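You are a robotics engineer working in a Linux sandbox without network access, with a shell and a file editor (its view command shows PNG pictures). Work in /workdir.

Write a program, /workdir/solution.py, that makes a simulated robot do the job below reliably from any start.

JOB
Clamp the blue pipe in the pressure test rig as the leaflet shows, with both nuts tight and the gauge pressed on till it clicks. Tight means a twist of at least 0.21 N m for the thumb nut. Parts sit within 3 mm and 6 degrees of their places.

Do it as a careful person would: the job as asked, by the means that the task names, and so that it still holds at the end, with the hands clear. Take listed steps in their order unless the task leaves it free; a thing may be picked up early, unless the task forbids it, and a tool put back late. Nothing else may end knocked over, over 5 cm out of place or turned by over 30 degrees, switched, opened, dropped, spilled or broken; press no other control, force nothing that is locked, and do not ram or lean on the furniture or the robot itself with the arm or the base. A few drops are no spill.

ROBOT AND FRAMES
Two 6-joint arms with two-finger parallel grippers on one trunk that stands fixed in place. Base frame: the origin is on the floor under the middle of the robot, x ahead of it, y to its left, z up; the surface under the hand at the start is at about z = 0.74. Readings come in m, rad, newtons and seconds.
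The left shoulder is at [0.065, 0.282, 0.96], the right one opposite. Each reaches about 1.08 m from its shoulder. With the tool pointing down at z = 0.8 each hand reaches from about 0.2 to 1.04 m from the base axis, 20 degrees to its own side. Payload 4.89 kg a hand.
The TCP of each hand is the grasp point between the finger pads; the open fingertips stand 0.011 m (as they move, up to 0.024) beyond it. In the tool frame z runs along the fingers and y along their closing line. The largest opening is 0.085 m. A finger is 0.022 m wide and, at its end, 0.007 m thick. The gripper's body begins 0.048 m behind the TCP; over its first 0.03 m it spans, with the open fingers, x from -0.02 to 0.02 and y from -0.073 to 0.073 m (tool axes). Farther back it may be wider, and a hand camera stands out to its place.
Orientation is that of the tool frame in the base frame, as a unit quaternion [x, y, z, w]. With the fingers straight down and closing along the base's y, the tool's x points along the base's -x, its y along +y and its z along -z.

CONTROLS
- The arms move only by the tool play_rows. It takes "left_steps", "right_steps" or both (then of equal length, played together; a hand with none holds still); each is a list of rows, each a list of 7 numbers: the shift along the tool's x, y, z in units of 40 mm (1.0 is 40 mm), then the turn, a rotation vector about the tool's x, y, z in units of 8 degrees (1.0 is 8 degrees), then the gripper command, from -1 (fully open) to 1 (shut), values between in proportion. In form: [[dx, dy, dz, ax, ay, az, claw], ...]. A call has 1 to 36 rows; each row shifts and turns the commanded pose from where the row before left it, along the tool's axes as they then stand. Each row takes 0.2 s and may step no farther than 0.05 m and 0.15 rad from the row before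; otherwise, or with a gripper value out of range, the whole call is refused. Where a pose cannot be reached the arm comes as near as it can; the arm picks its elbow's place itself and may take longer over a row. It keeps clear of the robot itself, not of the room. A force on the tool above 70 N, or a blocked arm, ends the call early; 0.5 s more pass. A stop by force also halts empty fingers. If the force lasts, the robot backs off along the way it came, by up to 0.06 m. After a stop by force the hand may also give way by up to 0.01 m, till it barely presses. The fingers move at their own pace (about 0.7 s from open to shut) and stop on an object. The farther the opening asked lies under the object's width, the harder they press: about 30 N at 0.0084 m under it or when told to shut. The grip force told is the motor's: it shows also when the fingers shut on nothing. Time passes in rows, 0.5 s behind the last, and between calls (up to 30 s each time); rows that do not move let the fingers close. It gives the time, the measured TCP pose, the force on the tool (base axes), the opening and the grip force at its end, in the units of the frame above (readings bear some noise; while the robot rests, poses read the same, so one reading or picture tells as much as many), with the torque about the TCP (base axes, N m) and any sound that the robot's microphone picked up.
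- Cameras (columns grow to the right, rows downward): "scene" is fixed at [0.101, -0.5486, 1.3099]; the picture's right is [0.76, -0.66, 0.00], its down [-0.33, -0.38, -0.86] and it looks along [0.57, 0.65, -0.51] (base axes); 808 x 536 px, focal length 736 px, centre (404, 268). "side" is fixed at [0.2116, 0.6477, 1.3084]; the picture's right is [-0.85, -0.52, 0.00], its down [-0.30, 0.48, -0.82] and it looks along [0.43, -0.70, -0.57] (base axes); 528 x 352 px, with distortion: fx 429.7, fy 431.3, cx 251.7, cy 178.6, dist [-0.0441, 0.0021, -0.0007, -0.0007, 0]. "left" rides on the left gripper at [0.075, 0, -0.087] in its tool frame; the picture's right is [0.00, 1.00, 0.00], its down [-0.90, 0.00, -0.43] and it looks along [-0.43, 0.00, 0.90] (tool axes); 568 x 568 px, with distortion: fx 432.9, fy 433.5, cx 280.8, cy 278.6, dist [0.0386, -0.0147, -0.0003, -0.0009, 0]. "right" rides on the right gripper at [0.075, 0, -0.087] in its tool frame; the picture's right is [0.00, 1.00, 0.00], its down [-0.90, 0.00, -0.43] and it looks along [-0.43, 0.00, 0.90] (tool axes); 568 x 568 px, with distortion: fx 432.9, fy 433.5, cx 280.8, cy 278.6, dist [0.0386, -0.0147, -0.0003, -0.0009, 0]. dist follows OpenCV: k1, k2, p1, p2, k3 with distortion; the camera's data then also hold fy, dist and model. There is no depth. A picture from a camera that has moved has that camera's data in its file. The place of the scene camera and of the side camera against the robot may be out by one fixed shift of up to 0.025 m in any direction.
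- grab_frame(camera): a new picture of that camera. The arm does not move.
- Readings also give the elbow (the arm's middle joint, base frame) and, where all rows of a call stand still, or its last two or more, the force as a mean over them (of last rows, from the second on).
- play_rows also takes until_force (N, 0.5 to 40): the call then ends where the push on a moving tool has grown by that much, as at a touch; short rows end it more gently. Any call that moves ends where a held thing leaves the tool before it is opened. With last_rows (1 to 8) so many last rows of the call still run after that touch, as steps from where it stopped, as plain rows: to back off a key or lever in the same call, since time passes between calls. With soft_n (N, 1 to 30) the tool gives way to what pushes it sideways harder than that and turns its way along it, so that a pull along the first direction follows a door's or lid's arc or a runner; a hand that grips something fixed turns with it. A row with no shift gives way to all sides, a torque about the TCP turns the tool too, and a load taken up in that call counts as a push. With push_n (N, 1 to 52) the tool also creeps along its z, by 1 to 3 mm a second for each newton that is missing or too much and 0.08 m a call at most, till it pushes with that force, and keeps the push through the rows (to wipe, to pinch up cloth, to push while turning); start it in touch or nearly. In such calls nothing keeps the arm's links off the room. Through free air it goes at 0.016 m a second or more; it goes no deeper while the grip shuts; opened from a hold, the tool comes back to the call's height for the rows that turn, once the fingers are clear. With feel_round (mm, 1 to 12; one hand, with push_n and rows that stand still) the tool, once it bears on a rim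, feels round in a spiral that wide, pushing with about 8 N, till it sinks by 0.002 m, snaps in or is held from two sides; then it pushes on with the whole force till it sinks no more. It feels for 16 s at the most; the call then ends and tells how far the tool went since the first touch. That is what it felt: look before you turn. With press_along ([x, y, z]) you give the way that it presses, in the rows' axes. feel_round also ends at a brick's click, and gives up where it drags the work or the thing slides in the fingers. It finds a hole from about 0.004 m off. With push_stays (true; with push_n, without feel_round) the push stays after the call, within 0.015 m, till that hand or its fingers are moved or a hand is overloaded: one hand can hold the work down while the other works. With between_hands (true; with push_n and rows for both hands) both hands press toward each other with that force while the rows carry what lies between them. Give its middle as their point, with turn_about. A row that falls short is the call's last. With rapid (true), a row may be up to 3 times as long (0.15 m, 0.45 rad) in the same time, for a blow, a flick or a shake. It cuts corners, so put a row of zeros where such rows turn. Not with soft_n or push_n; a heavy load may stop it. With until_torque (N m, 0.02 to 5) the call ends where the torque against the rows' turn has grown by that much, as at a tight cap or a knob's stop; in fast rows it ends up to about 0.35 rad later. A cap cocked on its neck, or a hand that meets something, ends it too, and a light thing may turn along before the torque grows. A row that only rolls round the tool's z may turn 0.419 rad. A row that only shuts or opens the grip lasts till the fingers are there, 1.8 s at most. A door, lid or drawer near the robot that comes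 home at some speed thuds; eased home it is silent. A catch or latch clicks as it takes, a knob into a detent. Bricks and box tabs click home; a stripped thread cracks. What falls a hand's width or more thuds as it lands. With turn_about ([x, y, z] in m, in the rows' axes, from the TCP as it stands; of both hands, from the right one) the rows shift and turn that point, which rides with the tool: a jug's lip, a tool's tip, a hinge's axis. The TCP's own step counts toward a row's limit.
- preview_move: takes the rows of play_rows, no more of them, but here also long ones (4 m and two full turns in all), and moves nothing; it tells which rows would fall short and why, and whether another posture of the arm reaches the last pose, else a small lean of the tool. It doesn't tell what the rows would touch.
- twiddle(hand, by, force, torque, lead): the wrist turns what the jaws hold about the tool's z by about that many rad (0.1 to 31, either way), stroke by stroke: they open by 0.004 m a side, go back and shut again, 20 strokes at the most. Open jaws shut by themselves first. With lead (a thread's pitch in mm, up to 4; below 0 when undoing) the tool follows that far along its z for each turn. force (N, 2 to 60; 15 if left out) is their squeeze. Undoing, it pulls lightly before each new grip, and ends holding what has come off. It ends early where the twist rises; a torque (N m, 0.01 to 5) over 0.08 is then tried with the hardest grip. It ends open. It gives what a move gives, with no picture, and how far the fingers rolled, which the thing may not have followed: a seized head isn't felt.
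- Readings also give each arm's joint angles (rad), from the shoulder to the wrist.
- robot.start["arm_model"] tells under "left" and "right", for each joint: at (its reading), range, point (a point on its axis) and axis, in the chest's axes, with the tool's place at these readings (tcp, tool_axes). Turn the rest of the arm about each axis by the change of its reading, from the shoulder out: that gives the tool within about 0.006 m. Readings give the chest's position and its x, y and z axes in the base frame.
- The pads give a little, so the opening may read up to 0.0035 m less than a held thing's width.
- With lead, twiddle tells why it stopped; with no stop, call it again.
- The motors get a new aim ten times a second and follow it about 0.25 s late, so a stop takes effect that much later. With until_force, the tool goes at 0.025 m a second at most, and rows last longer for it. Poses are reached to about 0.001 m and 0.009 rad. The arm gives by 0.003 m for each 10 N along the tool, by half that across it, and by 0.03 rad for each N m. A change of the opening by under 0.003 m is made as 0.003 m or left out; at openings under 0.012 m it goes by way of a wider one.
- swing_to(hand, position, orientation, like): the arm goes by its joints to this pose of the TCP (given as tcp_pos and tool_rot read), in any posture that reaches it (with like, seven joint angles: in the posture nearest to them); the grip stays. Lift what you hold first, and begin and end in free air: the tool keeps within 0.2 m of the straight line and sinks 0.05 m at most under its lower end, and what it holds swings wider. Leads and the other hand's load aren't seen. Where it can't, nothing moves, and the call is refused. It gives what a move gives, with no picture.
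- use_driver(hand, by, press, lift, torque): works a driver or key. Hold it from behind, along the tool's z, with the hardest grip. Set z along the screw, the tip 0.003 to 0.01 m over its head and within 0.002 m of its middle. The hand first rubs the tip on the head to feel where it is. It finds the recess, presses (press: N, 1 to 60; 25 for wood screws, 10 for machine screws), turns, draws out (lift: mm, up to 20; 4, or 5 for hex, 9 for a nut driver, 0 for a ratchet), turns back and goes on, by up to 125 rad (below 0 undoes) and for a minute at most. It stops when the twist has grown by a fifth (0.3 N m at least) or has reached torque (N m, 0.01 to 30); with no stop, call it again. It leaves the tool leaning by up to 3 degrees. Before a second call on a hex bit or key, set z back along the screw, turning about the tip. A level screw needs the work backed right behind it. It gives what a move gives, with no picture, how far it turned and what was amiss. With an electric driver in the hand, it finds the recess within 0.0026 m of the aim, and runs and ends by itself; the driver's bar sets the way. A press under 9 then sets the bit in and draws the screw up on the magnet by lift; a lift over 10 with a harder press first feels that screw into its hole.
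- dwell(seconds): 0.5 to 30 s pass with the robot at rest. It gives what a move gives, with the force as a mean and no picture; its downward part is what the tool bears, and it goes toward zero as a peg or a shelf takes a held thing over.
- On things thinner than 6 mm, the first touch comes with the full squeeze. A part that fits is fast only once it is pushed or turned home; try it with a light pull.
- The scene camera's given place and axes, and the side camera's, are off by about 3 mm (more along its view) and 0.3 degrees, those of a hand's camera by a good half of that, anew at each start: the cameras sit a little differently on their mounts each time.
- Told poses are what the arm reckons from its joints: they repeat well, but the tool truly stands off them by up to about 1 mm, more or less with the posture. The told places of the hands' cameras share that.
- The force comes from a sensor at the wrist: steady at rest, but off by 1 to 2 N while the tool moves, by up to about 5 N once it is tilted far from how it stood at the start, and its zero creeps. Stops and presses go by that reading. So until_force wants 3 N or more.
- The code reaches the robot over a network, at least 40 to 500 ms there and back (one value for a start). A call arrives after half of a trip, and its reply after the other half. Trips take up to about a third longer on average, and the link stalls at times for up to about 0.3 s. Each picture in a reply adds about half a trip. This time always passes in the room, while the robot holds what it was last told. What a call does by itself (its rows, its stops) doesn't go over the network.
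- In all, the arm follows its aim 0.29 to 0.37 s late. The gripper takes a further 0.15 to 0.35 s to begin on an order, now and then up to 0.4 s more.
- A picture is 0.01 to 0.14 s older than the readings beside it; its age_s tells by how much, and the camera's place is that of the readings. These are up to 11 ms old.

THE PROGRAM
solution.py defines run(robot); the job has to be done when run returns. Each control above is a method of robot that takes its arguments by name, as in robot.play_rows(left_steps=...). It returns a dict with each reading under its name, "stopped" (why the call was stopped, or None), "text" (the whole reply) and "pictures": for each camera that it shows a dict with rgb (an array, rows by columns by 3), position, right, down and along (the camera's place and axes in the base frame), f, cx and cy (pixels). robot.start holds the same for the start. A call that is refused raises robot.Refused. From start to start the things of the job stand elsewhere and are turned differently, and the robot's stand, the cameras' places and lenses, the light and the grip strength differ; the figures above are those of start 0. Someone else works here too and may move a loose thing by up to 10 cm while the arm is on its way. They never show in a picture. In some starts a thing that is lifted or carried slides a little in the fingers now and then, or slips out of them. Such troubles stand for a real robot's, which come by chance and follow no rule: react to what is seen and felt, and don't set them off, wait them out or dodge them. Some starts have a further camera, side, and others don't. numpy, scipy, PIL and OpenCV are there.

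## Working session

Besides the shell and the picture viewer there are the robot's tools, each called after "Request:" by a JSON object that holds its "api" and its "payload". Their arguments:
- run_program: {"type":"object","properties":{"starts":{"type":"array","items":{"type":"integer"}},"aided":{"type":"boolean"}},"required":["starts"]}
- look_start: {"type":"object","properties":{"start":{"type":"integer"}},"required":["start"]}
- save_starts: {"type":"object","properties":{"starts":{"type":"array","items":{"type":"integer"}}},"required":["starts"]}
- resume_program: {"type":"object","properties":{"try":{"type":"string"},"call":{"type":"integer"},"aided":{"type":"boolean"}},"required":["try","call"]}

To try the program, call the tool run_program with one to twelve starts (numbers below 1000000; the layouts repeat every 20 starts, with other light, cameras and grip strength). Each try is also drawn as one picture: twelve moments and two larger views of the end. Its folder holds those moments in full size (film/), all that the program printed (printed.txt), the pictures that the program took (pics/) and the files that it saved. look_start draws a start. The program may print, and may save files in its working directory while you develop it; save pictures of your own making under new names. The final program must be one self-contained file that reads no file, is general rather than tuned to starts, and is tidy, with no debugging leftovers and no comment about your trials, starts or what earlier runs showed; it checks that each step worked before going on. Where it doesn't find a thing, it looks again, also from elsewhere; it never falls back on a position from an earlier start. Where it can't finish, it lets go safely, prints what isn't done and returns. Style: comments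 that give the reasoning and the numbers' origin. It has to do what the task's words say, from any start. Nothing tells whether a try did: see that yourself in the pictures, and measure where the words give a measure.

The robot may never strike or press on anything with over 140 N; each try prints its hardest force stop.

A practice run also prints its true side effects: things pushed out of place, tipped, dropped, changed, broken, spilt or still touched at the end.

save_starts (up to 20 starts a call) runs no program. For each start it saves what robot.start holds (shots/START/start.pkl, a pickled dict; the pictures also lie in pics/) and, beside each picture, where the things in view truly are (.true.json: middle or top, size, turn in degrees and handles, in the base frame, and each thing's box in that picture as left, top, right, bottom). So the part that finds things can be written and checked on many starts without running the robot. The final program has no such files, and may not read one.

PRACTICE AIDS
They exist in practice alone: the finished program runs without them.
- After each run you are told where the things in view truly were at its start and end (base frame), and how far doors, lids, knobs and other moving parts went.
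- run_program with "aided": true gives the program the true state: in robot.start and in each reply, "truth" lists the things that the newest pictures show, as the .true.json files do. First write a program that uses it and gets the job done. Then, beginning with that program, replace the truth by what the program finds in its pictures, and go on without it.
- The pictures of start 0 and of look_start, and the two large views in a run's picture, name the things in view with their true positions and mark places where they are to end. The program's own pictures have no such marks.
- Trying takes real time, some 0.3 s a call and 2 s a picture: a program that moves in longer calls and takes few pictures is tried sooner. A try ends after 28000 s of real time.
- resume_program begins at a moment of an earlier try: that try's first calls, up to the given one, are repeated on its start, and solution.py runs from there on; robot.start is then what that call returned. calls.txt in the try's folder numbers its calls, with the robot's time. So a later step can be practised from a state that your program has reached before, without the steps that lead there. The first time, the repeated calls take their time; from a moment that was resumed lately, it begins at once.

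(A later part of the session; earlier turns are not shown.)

```bash
cd /workdir; ls; ls src dev tmp runs | head -100; cat src/a_geometry.py src/b_shapes.py
```

```text
dev
pics
runs
shots
solution.py
src
start0
tmp
dev:
drops.py
e1.py
e10.py
e2.py
e3.py
e4.py
e5.py
e6.py
e7.py
e8.py
e9.py
lib0.py
lib1.py
mock.py
mont.py
mount_check.py
rect.py
show.py
tl.py
v0.py

runs:
002_start3
003_start0
004_start4
005_start4
006_start4
007_start4
008_start4
009_start4
010_start4
011_start4
012_start0
012_start11
012_start5
013_start0
013_start1
013_start10
013_start11
013_start2
013_start3
013_start4
013_start5
013_start6
013_start7
013_start8
013_start9
014_start0
015_start0
015_start1
015_start10
015_start11
015_start2
015_start3
015_start4
015_start5
015_start6
015_start7
015_start8
015_start9
016_start12
016_start13
016_start14
016_start15
016_start16
016_start17
016_start18
016_start19

src:
a_geometry.py
b_models_min.py
b_shapes.py
c_vision.py
d_hand.py
e_job_truth.py
z_debug.py

tmp:
a.png
b.png
c.png
colstats.pkl
m.py
mock
o.txt
scenes0.png
scenes1.png
scenes2.png
scenes3.png
scenes4.png
t1.py
t10.py
t11.py
t12.py
t13.py
t2.py
t3.py
t4.py
import cv2
import numpy as np
from scipy.ndimage import map_coordinates
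from scipy.spatial.transform import Rotation

MM = 0.001
TABLE = 0.74


def pose(at=(0, 0, 0), yaw=0.0, pitch=0.0):
    """A 4 x 4 pose: pitched about its y, then turned about the vertical."""
    out = np.eye(4)
    out[:3, :3] = Rotation.from_euler("ZY", [yaw, pitch]).as_matrix()
    out[:3, 3] = at
    return out


def shifted(frame, by):
    """The pose moved along the base's axes."""
    return pose(by) @ frame


def at_height(frame, z):
    return shifted(frame, (0, 0, z - frame[2, 3]))


def carry(frame, points):
    """Points given in a frame, as seen from outside it."""
    return points @ frame[:3, :3].T + frame[:3, 3]


def yaw_of(frame):
    """Heading of a frame, read from its y axis, which pitching leaves level."""
    return np.arctan2(-frame[0, 1], frame[1, 1])


def wrap(angle, period=2 * np.pi):
    return (angle + period / 2) % period - period / 2


def apart(a, b):
    """Level distance between two poses."""
    return np.hypot(*(a[:2, 3] - b[:2, 3]))


def tilt_of(frame):
    return np.arccos(np.clip(frame[2, 2], -1, 1))


# What a surface looks like. PLAIN is the table's own grey, which bare metal shares; ANY tells nothing.
PLAIN, RED, BLUE, BRASS, DARK, WHITE, METAL, ANY = range(8)


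class Solid:
    """An upright cylinder (size: its radius) or box (its half sides) with round holes (x, radius); given in mm."""

    def __init__(self, colour, low, high, size, at=(0, 0), holes=()):
        self.colour, self.low, self.high = colour, low * MM, high * MM
        self.round = np.isscalar(size)
        self.size = np.multiply(size, MM)
        self.at = np.multiply(at, MM)
        self.holes = [(x * MM, radius * MM) for x, radius in holes]

    def hit(self, eye, ray):
        """How far each ray goes till it meets the solid; infinite if it misses. Both come axis by axis."""
        x, y = eye[0] - float(self.at[0]), eye[1] - float(self.at[1])

        def slab(low, high, start, way):
            a, b = (low - start) / way, (high - start) / way
            return np.minimum(a, b), np.maximum(a, b)

        def tube(x, radius):
            square = ray[0] * ray[0] + ray[1] * ray[1]
            middle = -(x * ray[0] + y * ray[1]) / square
            half = np.sqrt(middle * middle - (x * x + y * y - radius * radius) / square)
            return middle - half, middle + half

        with np.errstate(all="ignore"):
            spans = [slab(self.low, self.high, eye[2], ray[2])]
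            if self.round:
                spans.append(tube(x, float(self.size)))
            else:
                spans += [slab(-half, half, start, way) for half, start, way in zip(self.size.tolist(), (x, y), ray)]
            enter, leave = spans[0]
            for first, last in spans[1:]:
                enter, leave = np.maximum(enter, first), np.minimum(leave, last)
            for along, radius in self.holes:
                first, last = tube(x - along, radius)
                enter = np.where((first < enter) & (enter < last), last, enter)
            return np.where((enter < leave) & (leave > 0), enter, np.inf)

    def outline(self, eye, pitch):
        """Points `pitch` apart on all edges that could show from the eye, and the edges' directions there."""
        pieces = []

        def line(start, end):
            count = max(1, int(np.linalg.norm(np.subtract(end, start)) / pitch))
            way = np.subtract(end, start)
            pieces.append((start + np.outer((np.arange(count) + 0.5) / count, way), np.tile(way, (count, 1))))

        for along, radius in self.holes + [(0, self.size)] * self.round:
            angle = np.linspace(0, 2 * np.pi, max(12, int(2 * np.pi * radius / pitch)), endpoint=False)
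            cos, sin = np.cos(angle), np.sin(angle)
            for z in (self.low, self.high):
                pieces.append((np.c_[along + radius * cos, radius * sin, z + 0 * cos], np.c_[-sin, cos, 0 * cos]))
        if self.round:
            x, y = eye[:2] - self.at
            spread = np.arccos(min(1, self.size / np.hypot(x, y)))
            corners = [self.size * np.array([np.cos(a), np.sin(a)]) for a in np.arctan2(y, x) + (-spread, spread)]
        else:
            corners = [self.size * signs for signs in [(1, 1), (1, -1), (-1, -1), (-1, 1)]]
            for k in range(4):
                for z in (self.low, self.high):
                    line((*corners[k - 1], z), (*corners[k], z))
        for corner in corners:
            line((*corner, self.low), (*corner, self.high))
        points, ways = (np.vstack(part) for part in zip(*pieces))
        return points + (*self.at, 0), ways / np.linalg.norm(ways, axis=1, keepdims=True)


RODS = (-47, 47)
SHAPES = {
    "pads": [Solid(DARK, -10.9, 26.4, (11, 0.5), (-0.75, y)) for y in (-43.1, 43.1)],
    "base": [Solid(BLUE, 2, 17, (74.8, 41.8)), Solid(BLUE, 0, 18, (74, 41)), Solid(ANY, 18, 46, 20)]
            + [Solid(ANY, 18, 150, 4.5, (x, 0)) for x in RODS] + [Solid(METAL, 150, 179.7, 3.8, (x, 0)) for x in RODS],
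    "ring": [Solid(DARK, 0.3, 9.8, 26.8, holes=[(0, 20)])],
    "pipe": [Solid(BLUE, 0.5, 109.6, 24.8, holes=[(0, 20.5)])],
    "plug": [Solid(METAL, 0, 14, 19.5), Solid(DARK, 14, 17.4, 27), Solid(METAL, 17.4, 22.3, 26.95), Solid(METAL, 22.3, 24, 24.5),
             Solid(BRASS, 24, 50.3, 4.7)],
    "bar": [Solid(RED, 0.9, 11.8, (63.5, 17.8), holes=[(-47, 5), (0, 6), (47, 5)])],
    "nut": [Solid(BRASS, 0, 4.3, 9, holes=[(0, 4.2)]), Solid(BRASS, 4.3, 14.5, 13.78, holes=[(0, 4.2)])],
    "gauge": [Solid(BRASS, 0, 18, 10.5), Solid(BRASS, 18, 28, 7), Solid(DARK, 28, 49.9, 24.6), Solid(WHITE, 49, 50, 22.6)],
    "holder": [Solid(DARK, 0, 8, 30), Solid(ANY, 8, 22, 4.5)],
    "leaflet": [Solid(ANY, -3, -0.3, (153, 210), (104, 134)), Solid(METAL, -1, -0.2, (38, 65)), Solid(BLUE, -1, -0.1, (34, 60.5)),
                Solid(RED, -1, 0, (14.5, 51)), Solid(DARK, -1, 0.1, 20), Solid(BRASS, -1, 0.1, 10.5, (0, -38)),
                Solid(BRASS, -1, 0.1, 10.5, (0, 38))],
}
# The colour by which a thing is spotted, and the height and radius (mm) of the patch that has it.
MARKS = dict(base=([BLUE], 15, 65), leaflet=([BLUE], 0, 45), bar=([RED], 6, 38), pipe=([BLUE], 55, 35),
             gauge=([DARK, WHITE], 39, 24), holder=([DARK], 5, 30), ring=([DARK], 5, 20), plug=([BRASS], 38, 7), nut=([BRASS], 9, 14))
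TWO_WAY = ("ring", "pipe", "bar")
SKINS = {kind: np.vstack([solid.outline(np.array([1, 0, 0]), 6 * MM)[0] for solid in solids]) for kind, solids in SHAPES.items()}


def cast(solids, frames, eye, rays):
    """Depth and colour of what each ray meets, for a stack of poses of the solids."""
    turns = frames[:, :3, :3].astype(np.float32)
    start = np.einsum("kji,kj->ik", turns, (eye - frames[:, :3, 3]).astype(np.float32))[:, :, None]
    ways = [turns[:, :, axis] @ rays.T.astype(np.float32) for axis in range(3)]
    depth = np.full(ways[0].shape, np.inf, np.float32)
    colour = np.full(depth.shape, PLAIN, np.int8)
    for solid in solids:
        reach = solid.hit(start, ways)
        colour[reach < depth] = solid.colour
        depth = np.minimum(depth, reach)
    return depth, colour


def fingertip(opening):
    """How far the fingertips stand beyond the TCP; they swing on 57 mm links."""
    return 0.0246 - 0.057 * (1 - np.sqrt(1 - ((opening / 2 - 0.0055) / 0.057) ** 2))


def fingers(opening):
    """Boxes in the hand's frame that cover, with a margin, what the hand hides from its camera."""
    half, tip = opening / 2 / MM, -fingertip(opening) / MM
    solids = [Solid(ANY, 60, 80, (22, 60))]
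    for depth, inner, outer, low, high in [(12.5, half - 1, half + 9, tip - 1.5, tip + 40),
                                           (14, half, half + 16, tip + 20, tip + 50),
                                           (20, 0.7 * half, half + 22, tip + 42, 65),
                                           (18, half + 15, 0.8 * half + 45, tip + 48, 65)]:
        solids += [Solid(ANY, low, high, (depth, (outer - inner) / 2), (0, sign * (inner + outer) / 2)) for sign in (-1, 1)]
    return solids


class Thing:
    """A shape at a pose. Its frame lies at the middle of its foot."""

    def __init__(self, kind, frame):
        self.kind, self.frame, self.solids = kind, frame, SHAPES[kind]

    def at(self, frame):
        return Thing(self.kind, frame)
```

```bash
cd /workdir; cat src/c_vision.py
```

```text
# Hue of each paint as (red - green, blue - green) over brightness, once the table is made grey.
HUES = {RED: (0.72, -0.03), BLUE: (-0.16, 0.27), BRASS: (0.21, -0.43)}
BORDER = 8


def ramp(value, low, high):
    return np.clip((value - low) / (high - low), 0, 1)


def twisted(frame, twist):
    """The pose shifted and turned about its own origin by six numbers in the outer axes."""
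    out = shifted(frame, twist[:3])
    out[:3, :3] = Rotation.from_rotvec(twist[3:]).as_matrix() @ frame[:3, :3]
    return out


class View:
    """A hand camera's picture, freed of distortion and sorted into colours."""

    def __init__(self, picture, hand, frame, opening):
        self.hand, self.frame, self.fingers = hand, frame, fingers(opening)
        self.focal = np.array([picture["f"], picture["fy"]])
        self.centre = np.array([picture["cx"], picture["cy"]])
        lens = np.vstack([np.c_[np.diag(self.focal), self.centre], (0, 0, 1)])
        rgb = cv2.undistort(picture["rgb"], lens, np.array(picture["dist"], float)).astype(np.float32)
        self.size = np.array(rgb.shape[1::-1])
        pixels = rgb[::4, ::4].reshape(-1, 3)
        bright = pixels.max(axis=1)
        greyish = (np.ptp(pixels, axis=1) < 0.25 * bright) & (bright > 0.5 * np.percentile(bright, 90))
        self.rgb = cv2.GaussianBlur(rgb / np.median(pixels[greyish], axis=0), (0, 0), 0.8)
        bright = self.rgb.max(axis=2)
        hue = (self.rgb[..., [0, 2]] - self.rgb[..., [1]]) / (bright[..., None] + 0.1)
        # `looks` says from 0 to 1 whether a pixel has a colour; `tints` keeps the shades, so thin edges show in it too.
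        self.looks, self.tints = np.zeros((2, ANY + 1, *bright.shape), np.float32)
        for colour, (a, b) in HUES.items():
            share = (hue[..., 0] * a + hue[..., 1] * b) / (a * a + b * b)
            astray = abs(hue[..., 0] * b - hue[..., 1] * a) / (a * a + b * b)
            self.tints[colour] = share * ramp(astray, 0.4, 0.22)
            self.looks[colour] = ramp(self.tints[colour], 0.3, 0.6)
        neutral = ramp(np.hypot(hue[..., 0], hue[..., 1]), 0.2, 0.1)
        self.tints[WHITE] = np.log(bright + 0.1)
        self.tints[DARK] = -self.tints[WHITE]
        self.looks[DARK] = neutral * ramp(bright, 0.55, 0.38)
        self.looks[WHITE] = neutral * ramp(bright, 0.6, 1.1)
        around = cv2.medianBlur(np.clip(100 * bright[::8, ::8], 0, 255).astype(np.uint8), 21)
        around = cv2.resize(around, bright.shape[::-1]) / 100
        self.looks[PLAIN] = (neutral - self.looks[DARK]) * ramp(bright / (around + 0.01), 1.25, 1.1)
        self.looks[METAL] = neutral - 0.5 * self.looks[DARK]

    @property
    def camera(self):
        return self.frame @ self.hand.mount

    @property
    def eye(self):
        return self.camera[:3, 3]

    def project(self, points):
        """Pixels and depths of points in the base frame."""
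        local = carry(np.linalg.inv(self.camera), points)
        return local[..., :2] / np.maximum(local[..., 2:], 0.01) * self.focal + self.centre, local[..., 2]

    def rays(self, pixels):
        return np.c_[(pixels - self.centre) / self.focal, np.ones(len(pixels))] @ self.camera[:3, :3].T

    def inside(self, pixels):
        return np.all((pixels >= BORDER) & (pixels < self.size - BORDER), axis=-1)

    def expect(self, things, pixels):
        """Depth and colour that the fingers and these things should give at these pixels."""
        rays = self.rays(pixels)
        depth, colour = cast(self.fingers, self.frame[None], self.eye, rays)
        for thing in things:
            reach, paint = cast(thing.solids, thing.frame[None], self.eye, rays)
            depth, colour = np.minimum(reach, depth), np.where(reach < depth, paint, colour)
        return depth[0], colour[0]

    def window(self, middle, radius, count):
        """A grid of about count x count pixels over a ball."""
        pixel, depth = self.project(middle)
        steps = np.linspace(-1, 1, count)
        grid = np.stack(np.meshgrid(steps, steps), axis=2).reshape(-1, 2) @ pose(yaw=0.3)[:2, :2]
        pixels = np.rint(pixel + grid[np.hypot(*grid.T) < 1] * self.focal * 1.2 * radius / max(depth, radius)).astype(int)
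        return pixels[self.inside(pixels)]

    def patches(self, kind, others):
        """Middles of the patches of this kind's colour that the known things don't account for."""
        colours, _, radius = MARKS[kind]
        mask = self.looks[colours, ::2, ::2].max(axis=0) - self.looks[PLAIN, ::2, ::2] > 0.4
        mask = cv2.morphologyEx(mask.astype(np.uint8), cv2.MORPH_OPEN, np.ones((2, 2)))
        pixels = 2 * np.argwhere(mask)[:, ::-1]
        known = np.zeros_like(mask)
        known[mask > 0] = np.isin(self.expect(others, pixels)[1], [*colours, ANY]) | ~self.inside(pixels)
        mask[cv2.dilate(known, np.ones((5, 5))) > 0] = 0
        _, _, stats, middles = cv2.connectedComponentsWithStats(mask)
        depths = (TABLE - self.eye[2]) / np.minimum(self.rays(2 * middles[1:])[:, 2], -0.2)
        sizes = 4 * stats[1:, cv2.CC_STAT_AREA] * (depths / self.focal[0]) ** 2 / (np.pi * (radius * MM) ** 2)
        return [2 * middle for middle, size in zip(middles[1:], sizes) if 0.12 < size < 12]

    def edges(self, thing, others, span):
        """Pair points on the thing's visible edges with the picture's edges up to `span` pixels to either side.

        Gives the points, the edges' normals in the picture, the pixels found and how sure each is."""
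        pitch = max(1.5 * MM, 6 * np.linalg.norm(thing.frame[:3, 3] - self.eye) / self.focal[0])
        eye = carry(np.linalg.inv(thing.frame), self.eye)
        local, ways = (np.vstack(part) for part in zip(*(solid.outline(eye, pitch) for solid in thing.solids)))
        pixels, depth = self.project(carry(thing.frame, local))
        normals = (self.project(carry(thing.frame, local + 0.1 * MM * ways))[0] - pixels)[:, ::-1] * (1, -1)
        normals /= np.linalg.norm(normals, axis=1, keepdims=True) + 1e-9
        sides = [self.expect([thing, *others], pixels + sign * normals) for sign in (-1, 1)]
        (depth_a, colour_a), (depth_b, colour_b) = sides
        keep = (self.inside(pixels) & (depth > 0.03) & (np.maximum(depth_a, depth_b) > depth - 1.5 * MM)
                & (colour_a != colour_b) & (colour_a != ANY) & (colour_b != ANY))
        # The edge is told by the nearer side's colour, unless that is bare metal.
        by_a = np.where(depth_a < depth_b, ~np.isin(colour_a, (METAL, PLAIN)), np.isin(colour_b, (METAL, PLAIN)))
        telling = np.where(by_a, colour_a, colour_b)
        normals = np.where(by_a[:, None], normals, -normals)[keep]
        local, pixels, telling = local[keep], pixels[keep], telling[keep]
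        steps = np.arange(-span - 2, span + 2.1, 0.5)
        x, y = np.moveaxis(pixels[:, None] + steps[:, None] * normals[:, None], 2, 0)
        rgb = np.stack([map_coordinates(self.rgb[..., k], [y, x], order=1, mode="nearest") for k in range(3)], axis=2)
        tint = map_coordinates(self.tints, [telling[:, None] + 0 * x, y, x], order=1, mode="nearest")
        slope = np.linalg.norm(rgb[:, 5:-3] - rgb[:, 3:-5], axis=2)
        ends = ramp(np.maximum(tint[:, :-8], tint[:, 2:-6]) - np.minimum(tint[:, 6:-2], tint[:, 8:]), 0.08, 0.35)
        ends[np.isin(telling, (METAL, PLAIN))] = 0.7
        steps = steps[4:-4]
        peak = (slope[:, 1:-1] >= slope[:, :-2]) & (slope[:, 1:-1] > slope[:, 2:])
        best = 1 + np.argmax(peak * (slope * ends / (1 + (steps / span) ** 2))[:, 1:-1], axis=1)
        rows = np.arange(len(best))
        before, top, after = (slope[rows, best + k] for k in (-1, 0, 1))
        offset = steps[best] + np.clip(0.25 * (before - after) / np.minimum(before - 2 * top + after, -1e-6), -0.25, 0.25)
        sure = peak[rows, best - 1] * ends[rows, best] * ramp(top, 0.01, 0.04)
        return local, normals, pixels + offset[:, None] * normals, sure


def freedom(shift=(0, 0, 0), turn=(0, 0, 0), axes=np.eye(3)):
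    """How far a fit may shift (mm) and turn (degrees) a pose along these axes: one twist to a column."""
    return np.kron(np.eye(2), axes) * np.r_[np.multiply(shift, MM), np.radians(turn)]


ON_TABLE = freedom((10, 10, 0), (0, 0, 10))
FIXED = freedom()


def fit(thing, views, others, free=ON_TABLE, spans=(8, 4, 3), mounting=FIXED):
    """Move a thing till its edges lie on the pictures' edges.

    The camera's mount is fitted along with it, as far as `mounting` lets it shift and turn about the TCP."""
    hand, start, mount = views[0].hand, thing.frame, views[0].hand.mount
    amounts = np.zeros(12)
    for span in spans:
        pairs = [view.edges(thing, others, span) for view in views]
        sure = np.concatenate([pair[3] for pair in pairs])
        if len(sure) < 6:
            break
        for softness in np.geomspace(span / 2, max(0.7, span / 5), 4):
            misses, slopes = [], []
            for view, (local, normals, found, _) in zip(views, pairs):
                points = carry(thing.frame, local)
                pixels, depth = view.project(points)
                misses.append(np.sum((found - pixels) * normals, axis=1))
                pull = np.c_[normals * view.focal, -np.sum(normals * (pixels - view.centre), axis=1)] / depth[:, None]
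                pull = pull @ view.camera[:3, :3].T
                axes = view.frame[:3, :3]
                slopes.append(np.c_[np.c_[pull, np.cross(points - thing.frame[:3, 3], pull)] @ free,
                                    -np.c_[pull @ axes, np.cross(points - view.frame[:3, 3], pull) @ axes] @ mounting])
            miss, slope = np.concatenate(misses), np.vstack(slopes)
            weight = sure / (1 + (miss / softness) ** 2) ** 2
            amounts += np.linalg.solve(slope.T * weight @ slope + np.eye(12), slope.T @ (weight * miss) - amounts)
            thing = thing.at(twisted(start, free @ amounts[:6]))
            hand.mount = twisted(np.eye(4), mounting @ amounts[6:]) @ mount
    return thing


def bounds(thing):
    """Middle and radius of a ball round the thing's coloured solids."""
    colour, height, radius = MARKS[thing.kind]
    return carry(thing.frame, np.array([0, 0, height * MM])), max(1.7 * radius, 20 if thing.kind == "nut" else 40) * MM


def quality(thing, view, others):
    """From 0 to 1: the share of the thing's edges that show, times the share of its paint that does."""
    local, normals, found, sure = view.edges(thing, others, 3)
    pixels, depth = view.project(carry(thing.frame, local))
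    edges = (sure > 0.3) & (np.linalg.norm(found - pixels, axis=1) < 0.8 + 0.4 * MM * view.focal[0] / depth)
    pixels = view.window(*bounds(thing), 70)
    depth, colour = cast(thing.solids, thing.frame[None], view.eye, view.rays(pixels))
    own = (depth[0] < view.expect(others, pixels)[0]) & np.isin(colour[0], MARKS[thing.kind][0])
    paint = view.looks[colour[0], pixels[:, 1], pixels[:, 0]][own]
    return edges.sum() / (len(edges) + 4) * paint.sum() / (len(paint) + 4)


def search(kind, view, pixel, views, others, fallen):
    """Poses in which a thing, spotted at this pixel, best accounts for the colours round it. Best first."""
    random = np.random.default_rng(0)
    count = 400 if fallen else 60
    mark = np.array([0, 0, MARKS[kind][1] * MM])
    ray = view.rays(pixel[None])[0]
    turns = Rotation.from_euler("ZY", np.c_[random.uniform(-np.pi, np.pi, count), np.zeros(count)])
    if kind == "leaflet":
        turns = Rotation.from_euler("ZY", np.c_[random.normal(0, 0.2, count), np.full(count, -np.pi / 3)])
    grounds = np.full(count, TABLE)
    if fallen:
        turns = Rotation.from_euler("ZY", np.c_[random.uniform(-np.pi, np.pi, count), random.uniform(0, np.pi, count)])
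        turns = turns * Rotation.from_euler("Z", random.uniform(-np.pi, np.pi, (count, 1)))
        behind = view.expect(others, pixel[None])[0][0]
        grounds[::2] = max(TABLE, view.eye[2] + behind * ray[2])

    def lowest(turns):
        return (turns.as_matrix()[:, 2] @ SKINS[kind].T).min(axis=1)

    heights = grounds + turns.apply(mark)[:, 2] - lowest(turns)
    marks = view.eye + np.outer((heights - view.eye[2]) / ray[2], ray)
    radius = bounds(Thing(kind, pose()))[1]
    samples = []
    for other in views:
        pixels = other.window(marks.mean(axis=0), 1.3 * radius + np.ptp(marks[:, 2]) / 3, 46)
        depth, colour = other.expect(others, pixels)
        looks = other.looks[:, pixels[:, 1], pixels[:, 0]]
        gain = (looks - looks[colour, np.arange(len(pixels))]) * (colour != ANY)
        gain[ANY] = 0
        samples.append((other.eye, other.rays(pixels), depth, gain))
    for spread in np.geomspace(0.3, 0.03, 7 if fallen else 5):
        fresh = np.arange(count)[:, None] >= count // 10
        marks = marks + random.normal(0, spread * MARKS[kind][2] * MM, (count, 3)) * fresh
        turns = Rotation.from_rotvec(random.normal(0, spread, (count, 3)) * (fallen, fallen, 1) * fresh) * turns
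        frames = np.tile(np.eye(4), (count, 1, 1))
        frames[:, :3, :3] = turns.as_matrix()
        frames[:, :3, 3] = np.c_[(marks - turns.apply(mark))[:, :2], grounds - lowest(turns)]
        scores = np.zeros(count)
        for eye, rays, depth, gain in samples:
            reach, colour = cast(SHAPES[kind], frames, eye, rays)
            scores += np.sum(gain[colour, np.arange(len(rays))] * (reach < depth), axis=1)
        order = np.argsort(-scores)
        kept = np.tile(order[:count // 10], 10)
        marks, turns, grounds = marks[kept], turns[kept], grounds[kept]
    return frames[order]


def showing(views, point):
    """The views that show a point past the fingers, those that have it nearest their free middle first."""
    ranked = []
    for view in views:
        pixel, depth = view.project(point)
        if depth > 0.05 and view.inside(pixel) and np.isinf(view.expect([], pixel[None])[0][0]):
            ranked.append((depth * (1 + np.linalg.norm(pixel / view.size - (0.5, 0.35))), view))
    return [view for _, view in sorted(ranked, key=lambda entry: entry[0])]


def levelled(thing, flipped, ground):
    """The thing about its middle turned upright, or upside down, and set on the table."""
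    height = SKINS[thing.kind][:, 2].max()
    middle = carry(thing.frame, np.array([0, 0, height / 2]))
    yaw = np.arctan2(thing.frame[1, 0], thing.frame[0, 0])
    return thing.at(pose((*middle[:2], ground + height * flipped), yaw, np.pi * flipped))


def judge(thing, views, others):
    """Quality of a match over the views that frame the thing, each allowed the millimetre by which the arm is off."""
    skin = carry(thing.frame, SKINS[thing.kind])
    skin = skin[np.linalg.norm(skin - bounds(thing)[0], axis=1) < 1.1 * bounds(thing)[1]]
    framed = np.array([ramp(view.inside(view.project(skin)[0]).mean(), 0.3, 0.8) for view in views])
    qualities = [quality(fit(thing, [view], others, freedom((0.3, 0.3, 0.3)), (3,)), view, others) for view in views]
    return framed @ qualities / max(1, framed.sum())


def either_way_up(thing, views, others):
    """A level thing fitted upright or upside down, whichever suits, and its quality.

    A nut's outline is the same both ways, but lies 4 mm lower when it is upside down. So a
    match also loses by how far a fit of free height moves it off its ground."""
    ground = carry(thing.frame, SKINS[thing.kind])[:, 2].min()
    scored = []
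    for flipped in (False,) if thing.kind in TWO_WAY else (False, True):
        level = fit(levelled(thing, flipped, ground), views, others, spans=(12, 6, 3))
        rise = fit(level, views, others, freedom((5, 5, 5)), (5, 3)).frame[2, 3] - level.frame[2, 3]
        score = judge(level, views, others)
        scored.append((score - 0.04 * abs(rise) / MM, score, level))
    _, score, level = max(scored, key=lambda entry: entry[0])
    return level, score


def match(kind, view, pixel, views, others, fallen):
    """The best pose of a thing spotted at a pixel, and its quality."""
    frames = search(kind, view, pixel, views[:2], others, fallen)
    if not fallen:
        thing = fit(Thing(kind, frames[0]), views, others, spans=(6, 3))
        return thing, judge(thing, views, others)
    distinct = []
    for frame in frames[:100]:
        if len(distinct) < 4 and all(frame[:3, 2] @ other[:3, 2] < 0.9 for other in distinct):
            distinct.append(frame)
    tilted = [fit(Thing(kind, frame), views, others, freedom((5, 5, 1), (8, 8, 8)), (8, 5, 3)) for frame in distinct]
    thing, score = max(((thing, judge(thing, views, others)) for thing in tilted), key=lambda entry: entry[1])
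    ground = carry(frames[0], SKINS[kind])[:, 2].min()
    level, level_score = either_way_up(levelled(thing, False, ground), views, others)
    # A free pose always fits a little better than a level one, the more so the less it differs from it.
    if level_score > score - (0.3 if abs(thing.frame[2, 2]) > 0.985 else 0.12):
        return level, level_score
    if kind in TWO_WAY and thing.frame[2, 2] < 0:
        thing = thing.at(thing.frame @ pose((0, 0, SKINS[kind][:, 2].max()), pitch=np.pi))
    return thing, score


def find(kind, views, others, fallen=False):
    """The best match for a kind of thing among all that the known things leave unexplained, and its quality."""
    best, tried = (None, 0.0), []
    for view in views:
        for pixel in view.patches(kind, others):
            ray = view.rays(pixel[None])[0]
            spot = view.eye + ray * (TABLE + (44 if kind == "leaflet" else MARKS[kind][1]) * MM - view.eye[2]) / ray[2]
            if not (0.15 < spot[0] < 1.1 and abs(spot[1]) < 0.75 and ray[2] < 0):
                continue
            if any(np.linalg.norm(spot - other) < max(0.4 * MARKS[kind][2], 6) * MM for other in tried):
                continue
            tried.append(spot)
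            found = match(kind, view, pixel, showing(views, spot)[:3] or [view], others, fallen)
            best = max(best, found, key=lambda entry: entry[1])
    return best


def in_fingers(thing, view, others):
    """A held thing fitted where it was, or where it may have slid or swung to, and its quality."""
    axes = view.frame[:3, :3]
    pads = carry(view.frame, np.array([0, 0, -15 * MM]))
    best = (thing, 0.0)
    for swing, slide in [(swing, slide) for swing in (0, -12, 12, -25, 25) for slide in (0, 5, 10)]:
        about = pose(pads)
        start = shifted(twisted(about, np.r_[0, 0, 0, axes[:, 1] * np.radians(swing)]) @ np.linalg.inv(about) @ thing.frame, (0, 0, -slide * MM))
        found = fit(thing.at(start), [view], others, freedom((3, 0.3, 3), (0.3, 3, 0.3), axes), (10, 6, 3, 3))
        best = max(best, (found, quality(found, view, others)), key=lambda entry: entry[1])
        if best[1] > 0.6:
            break
    return best
```

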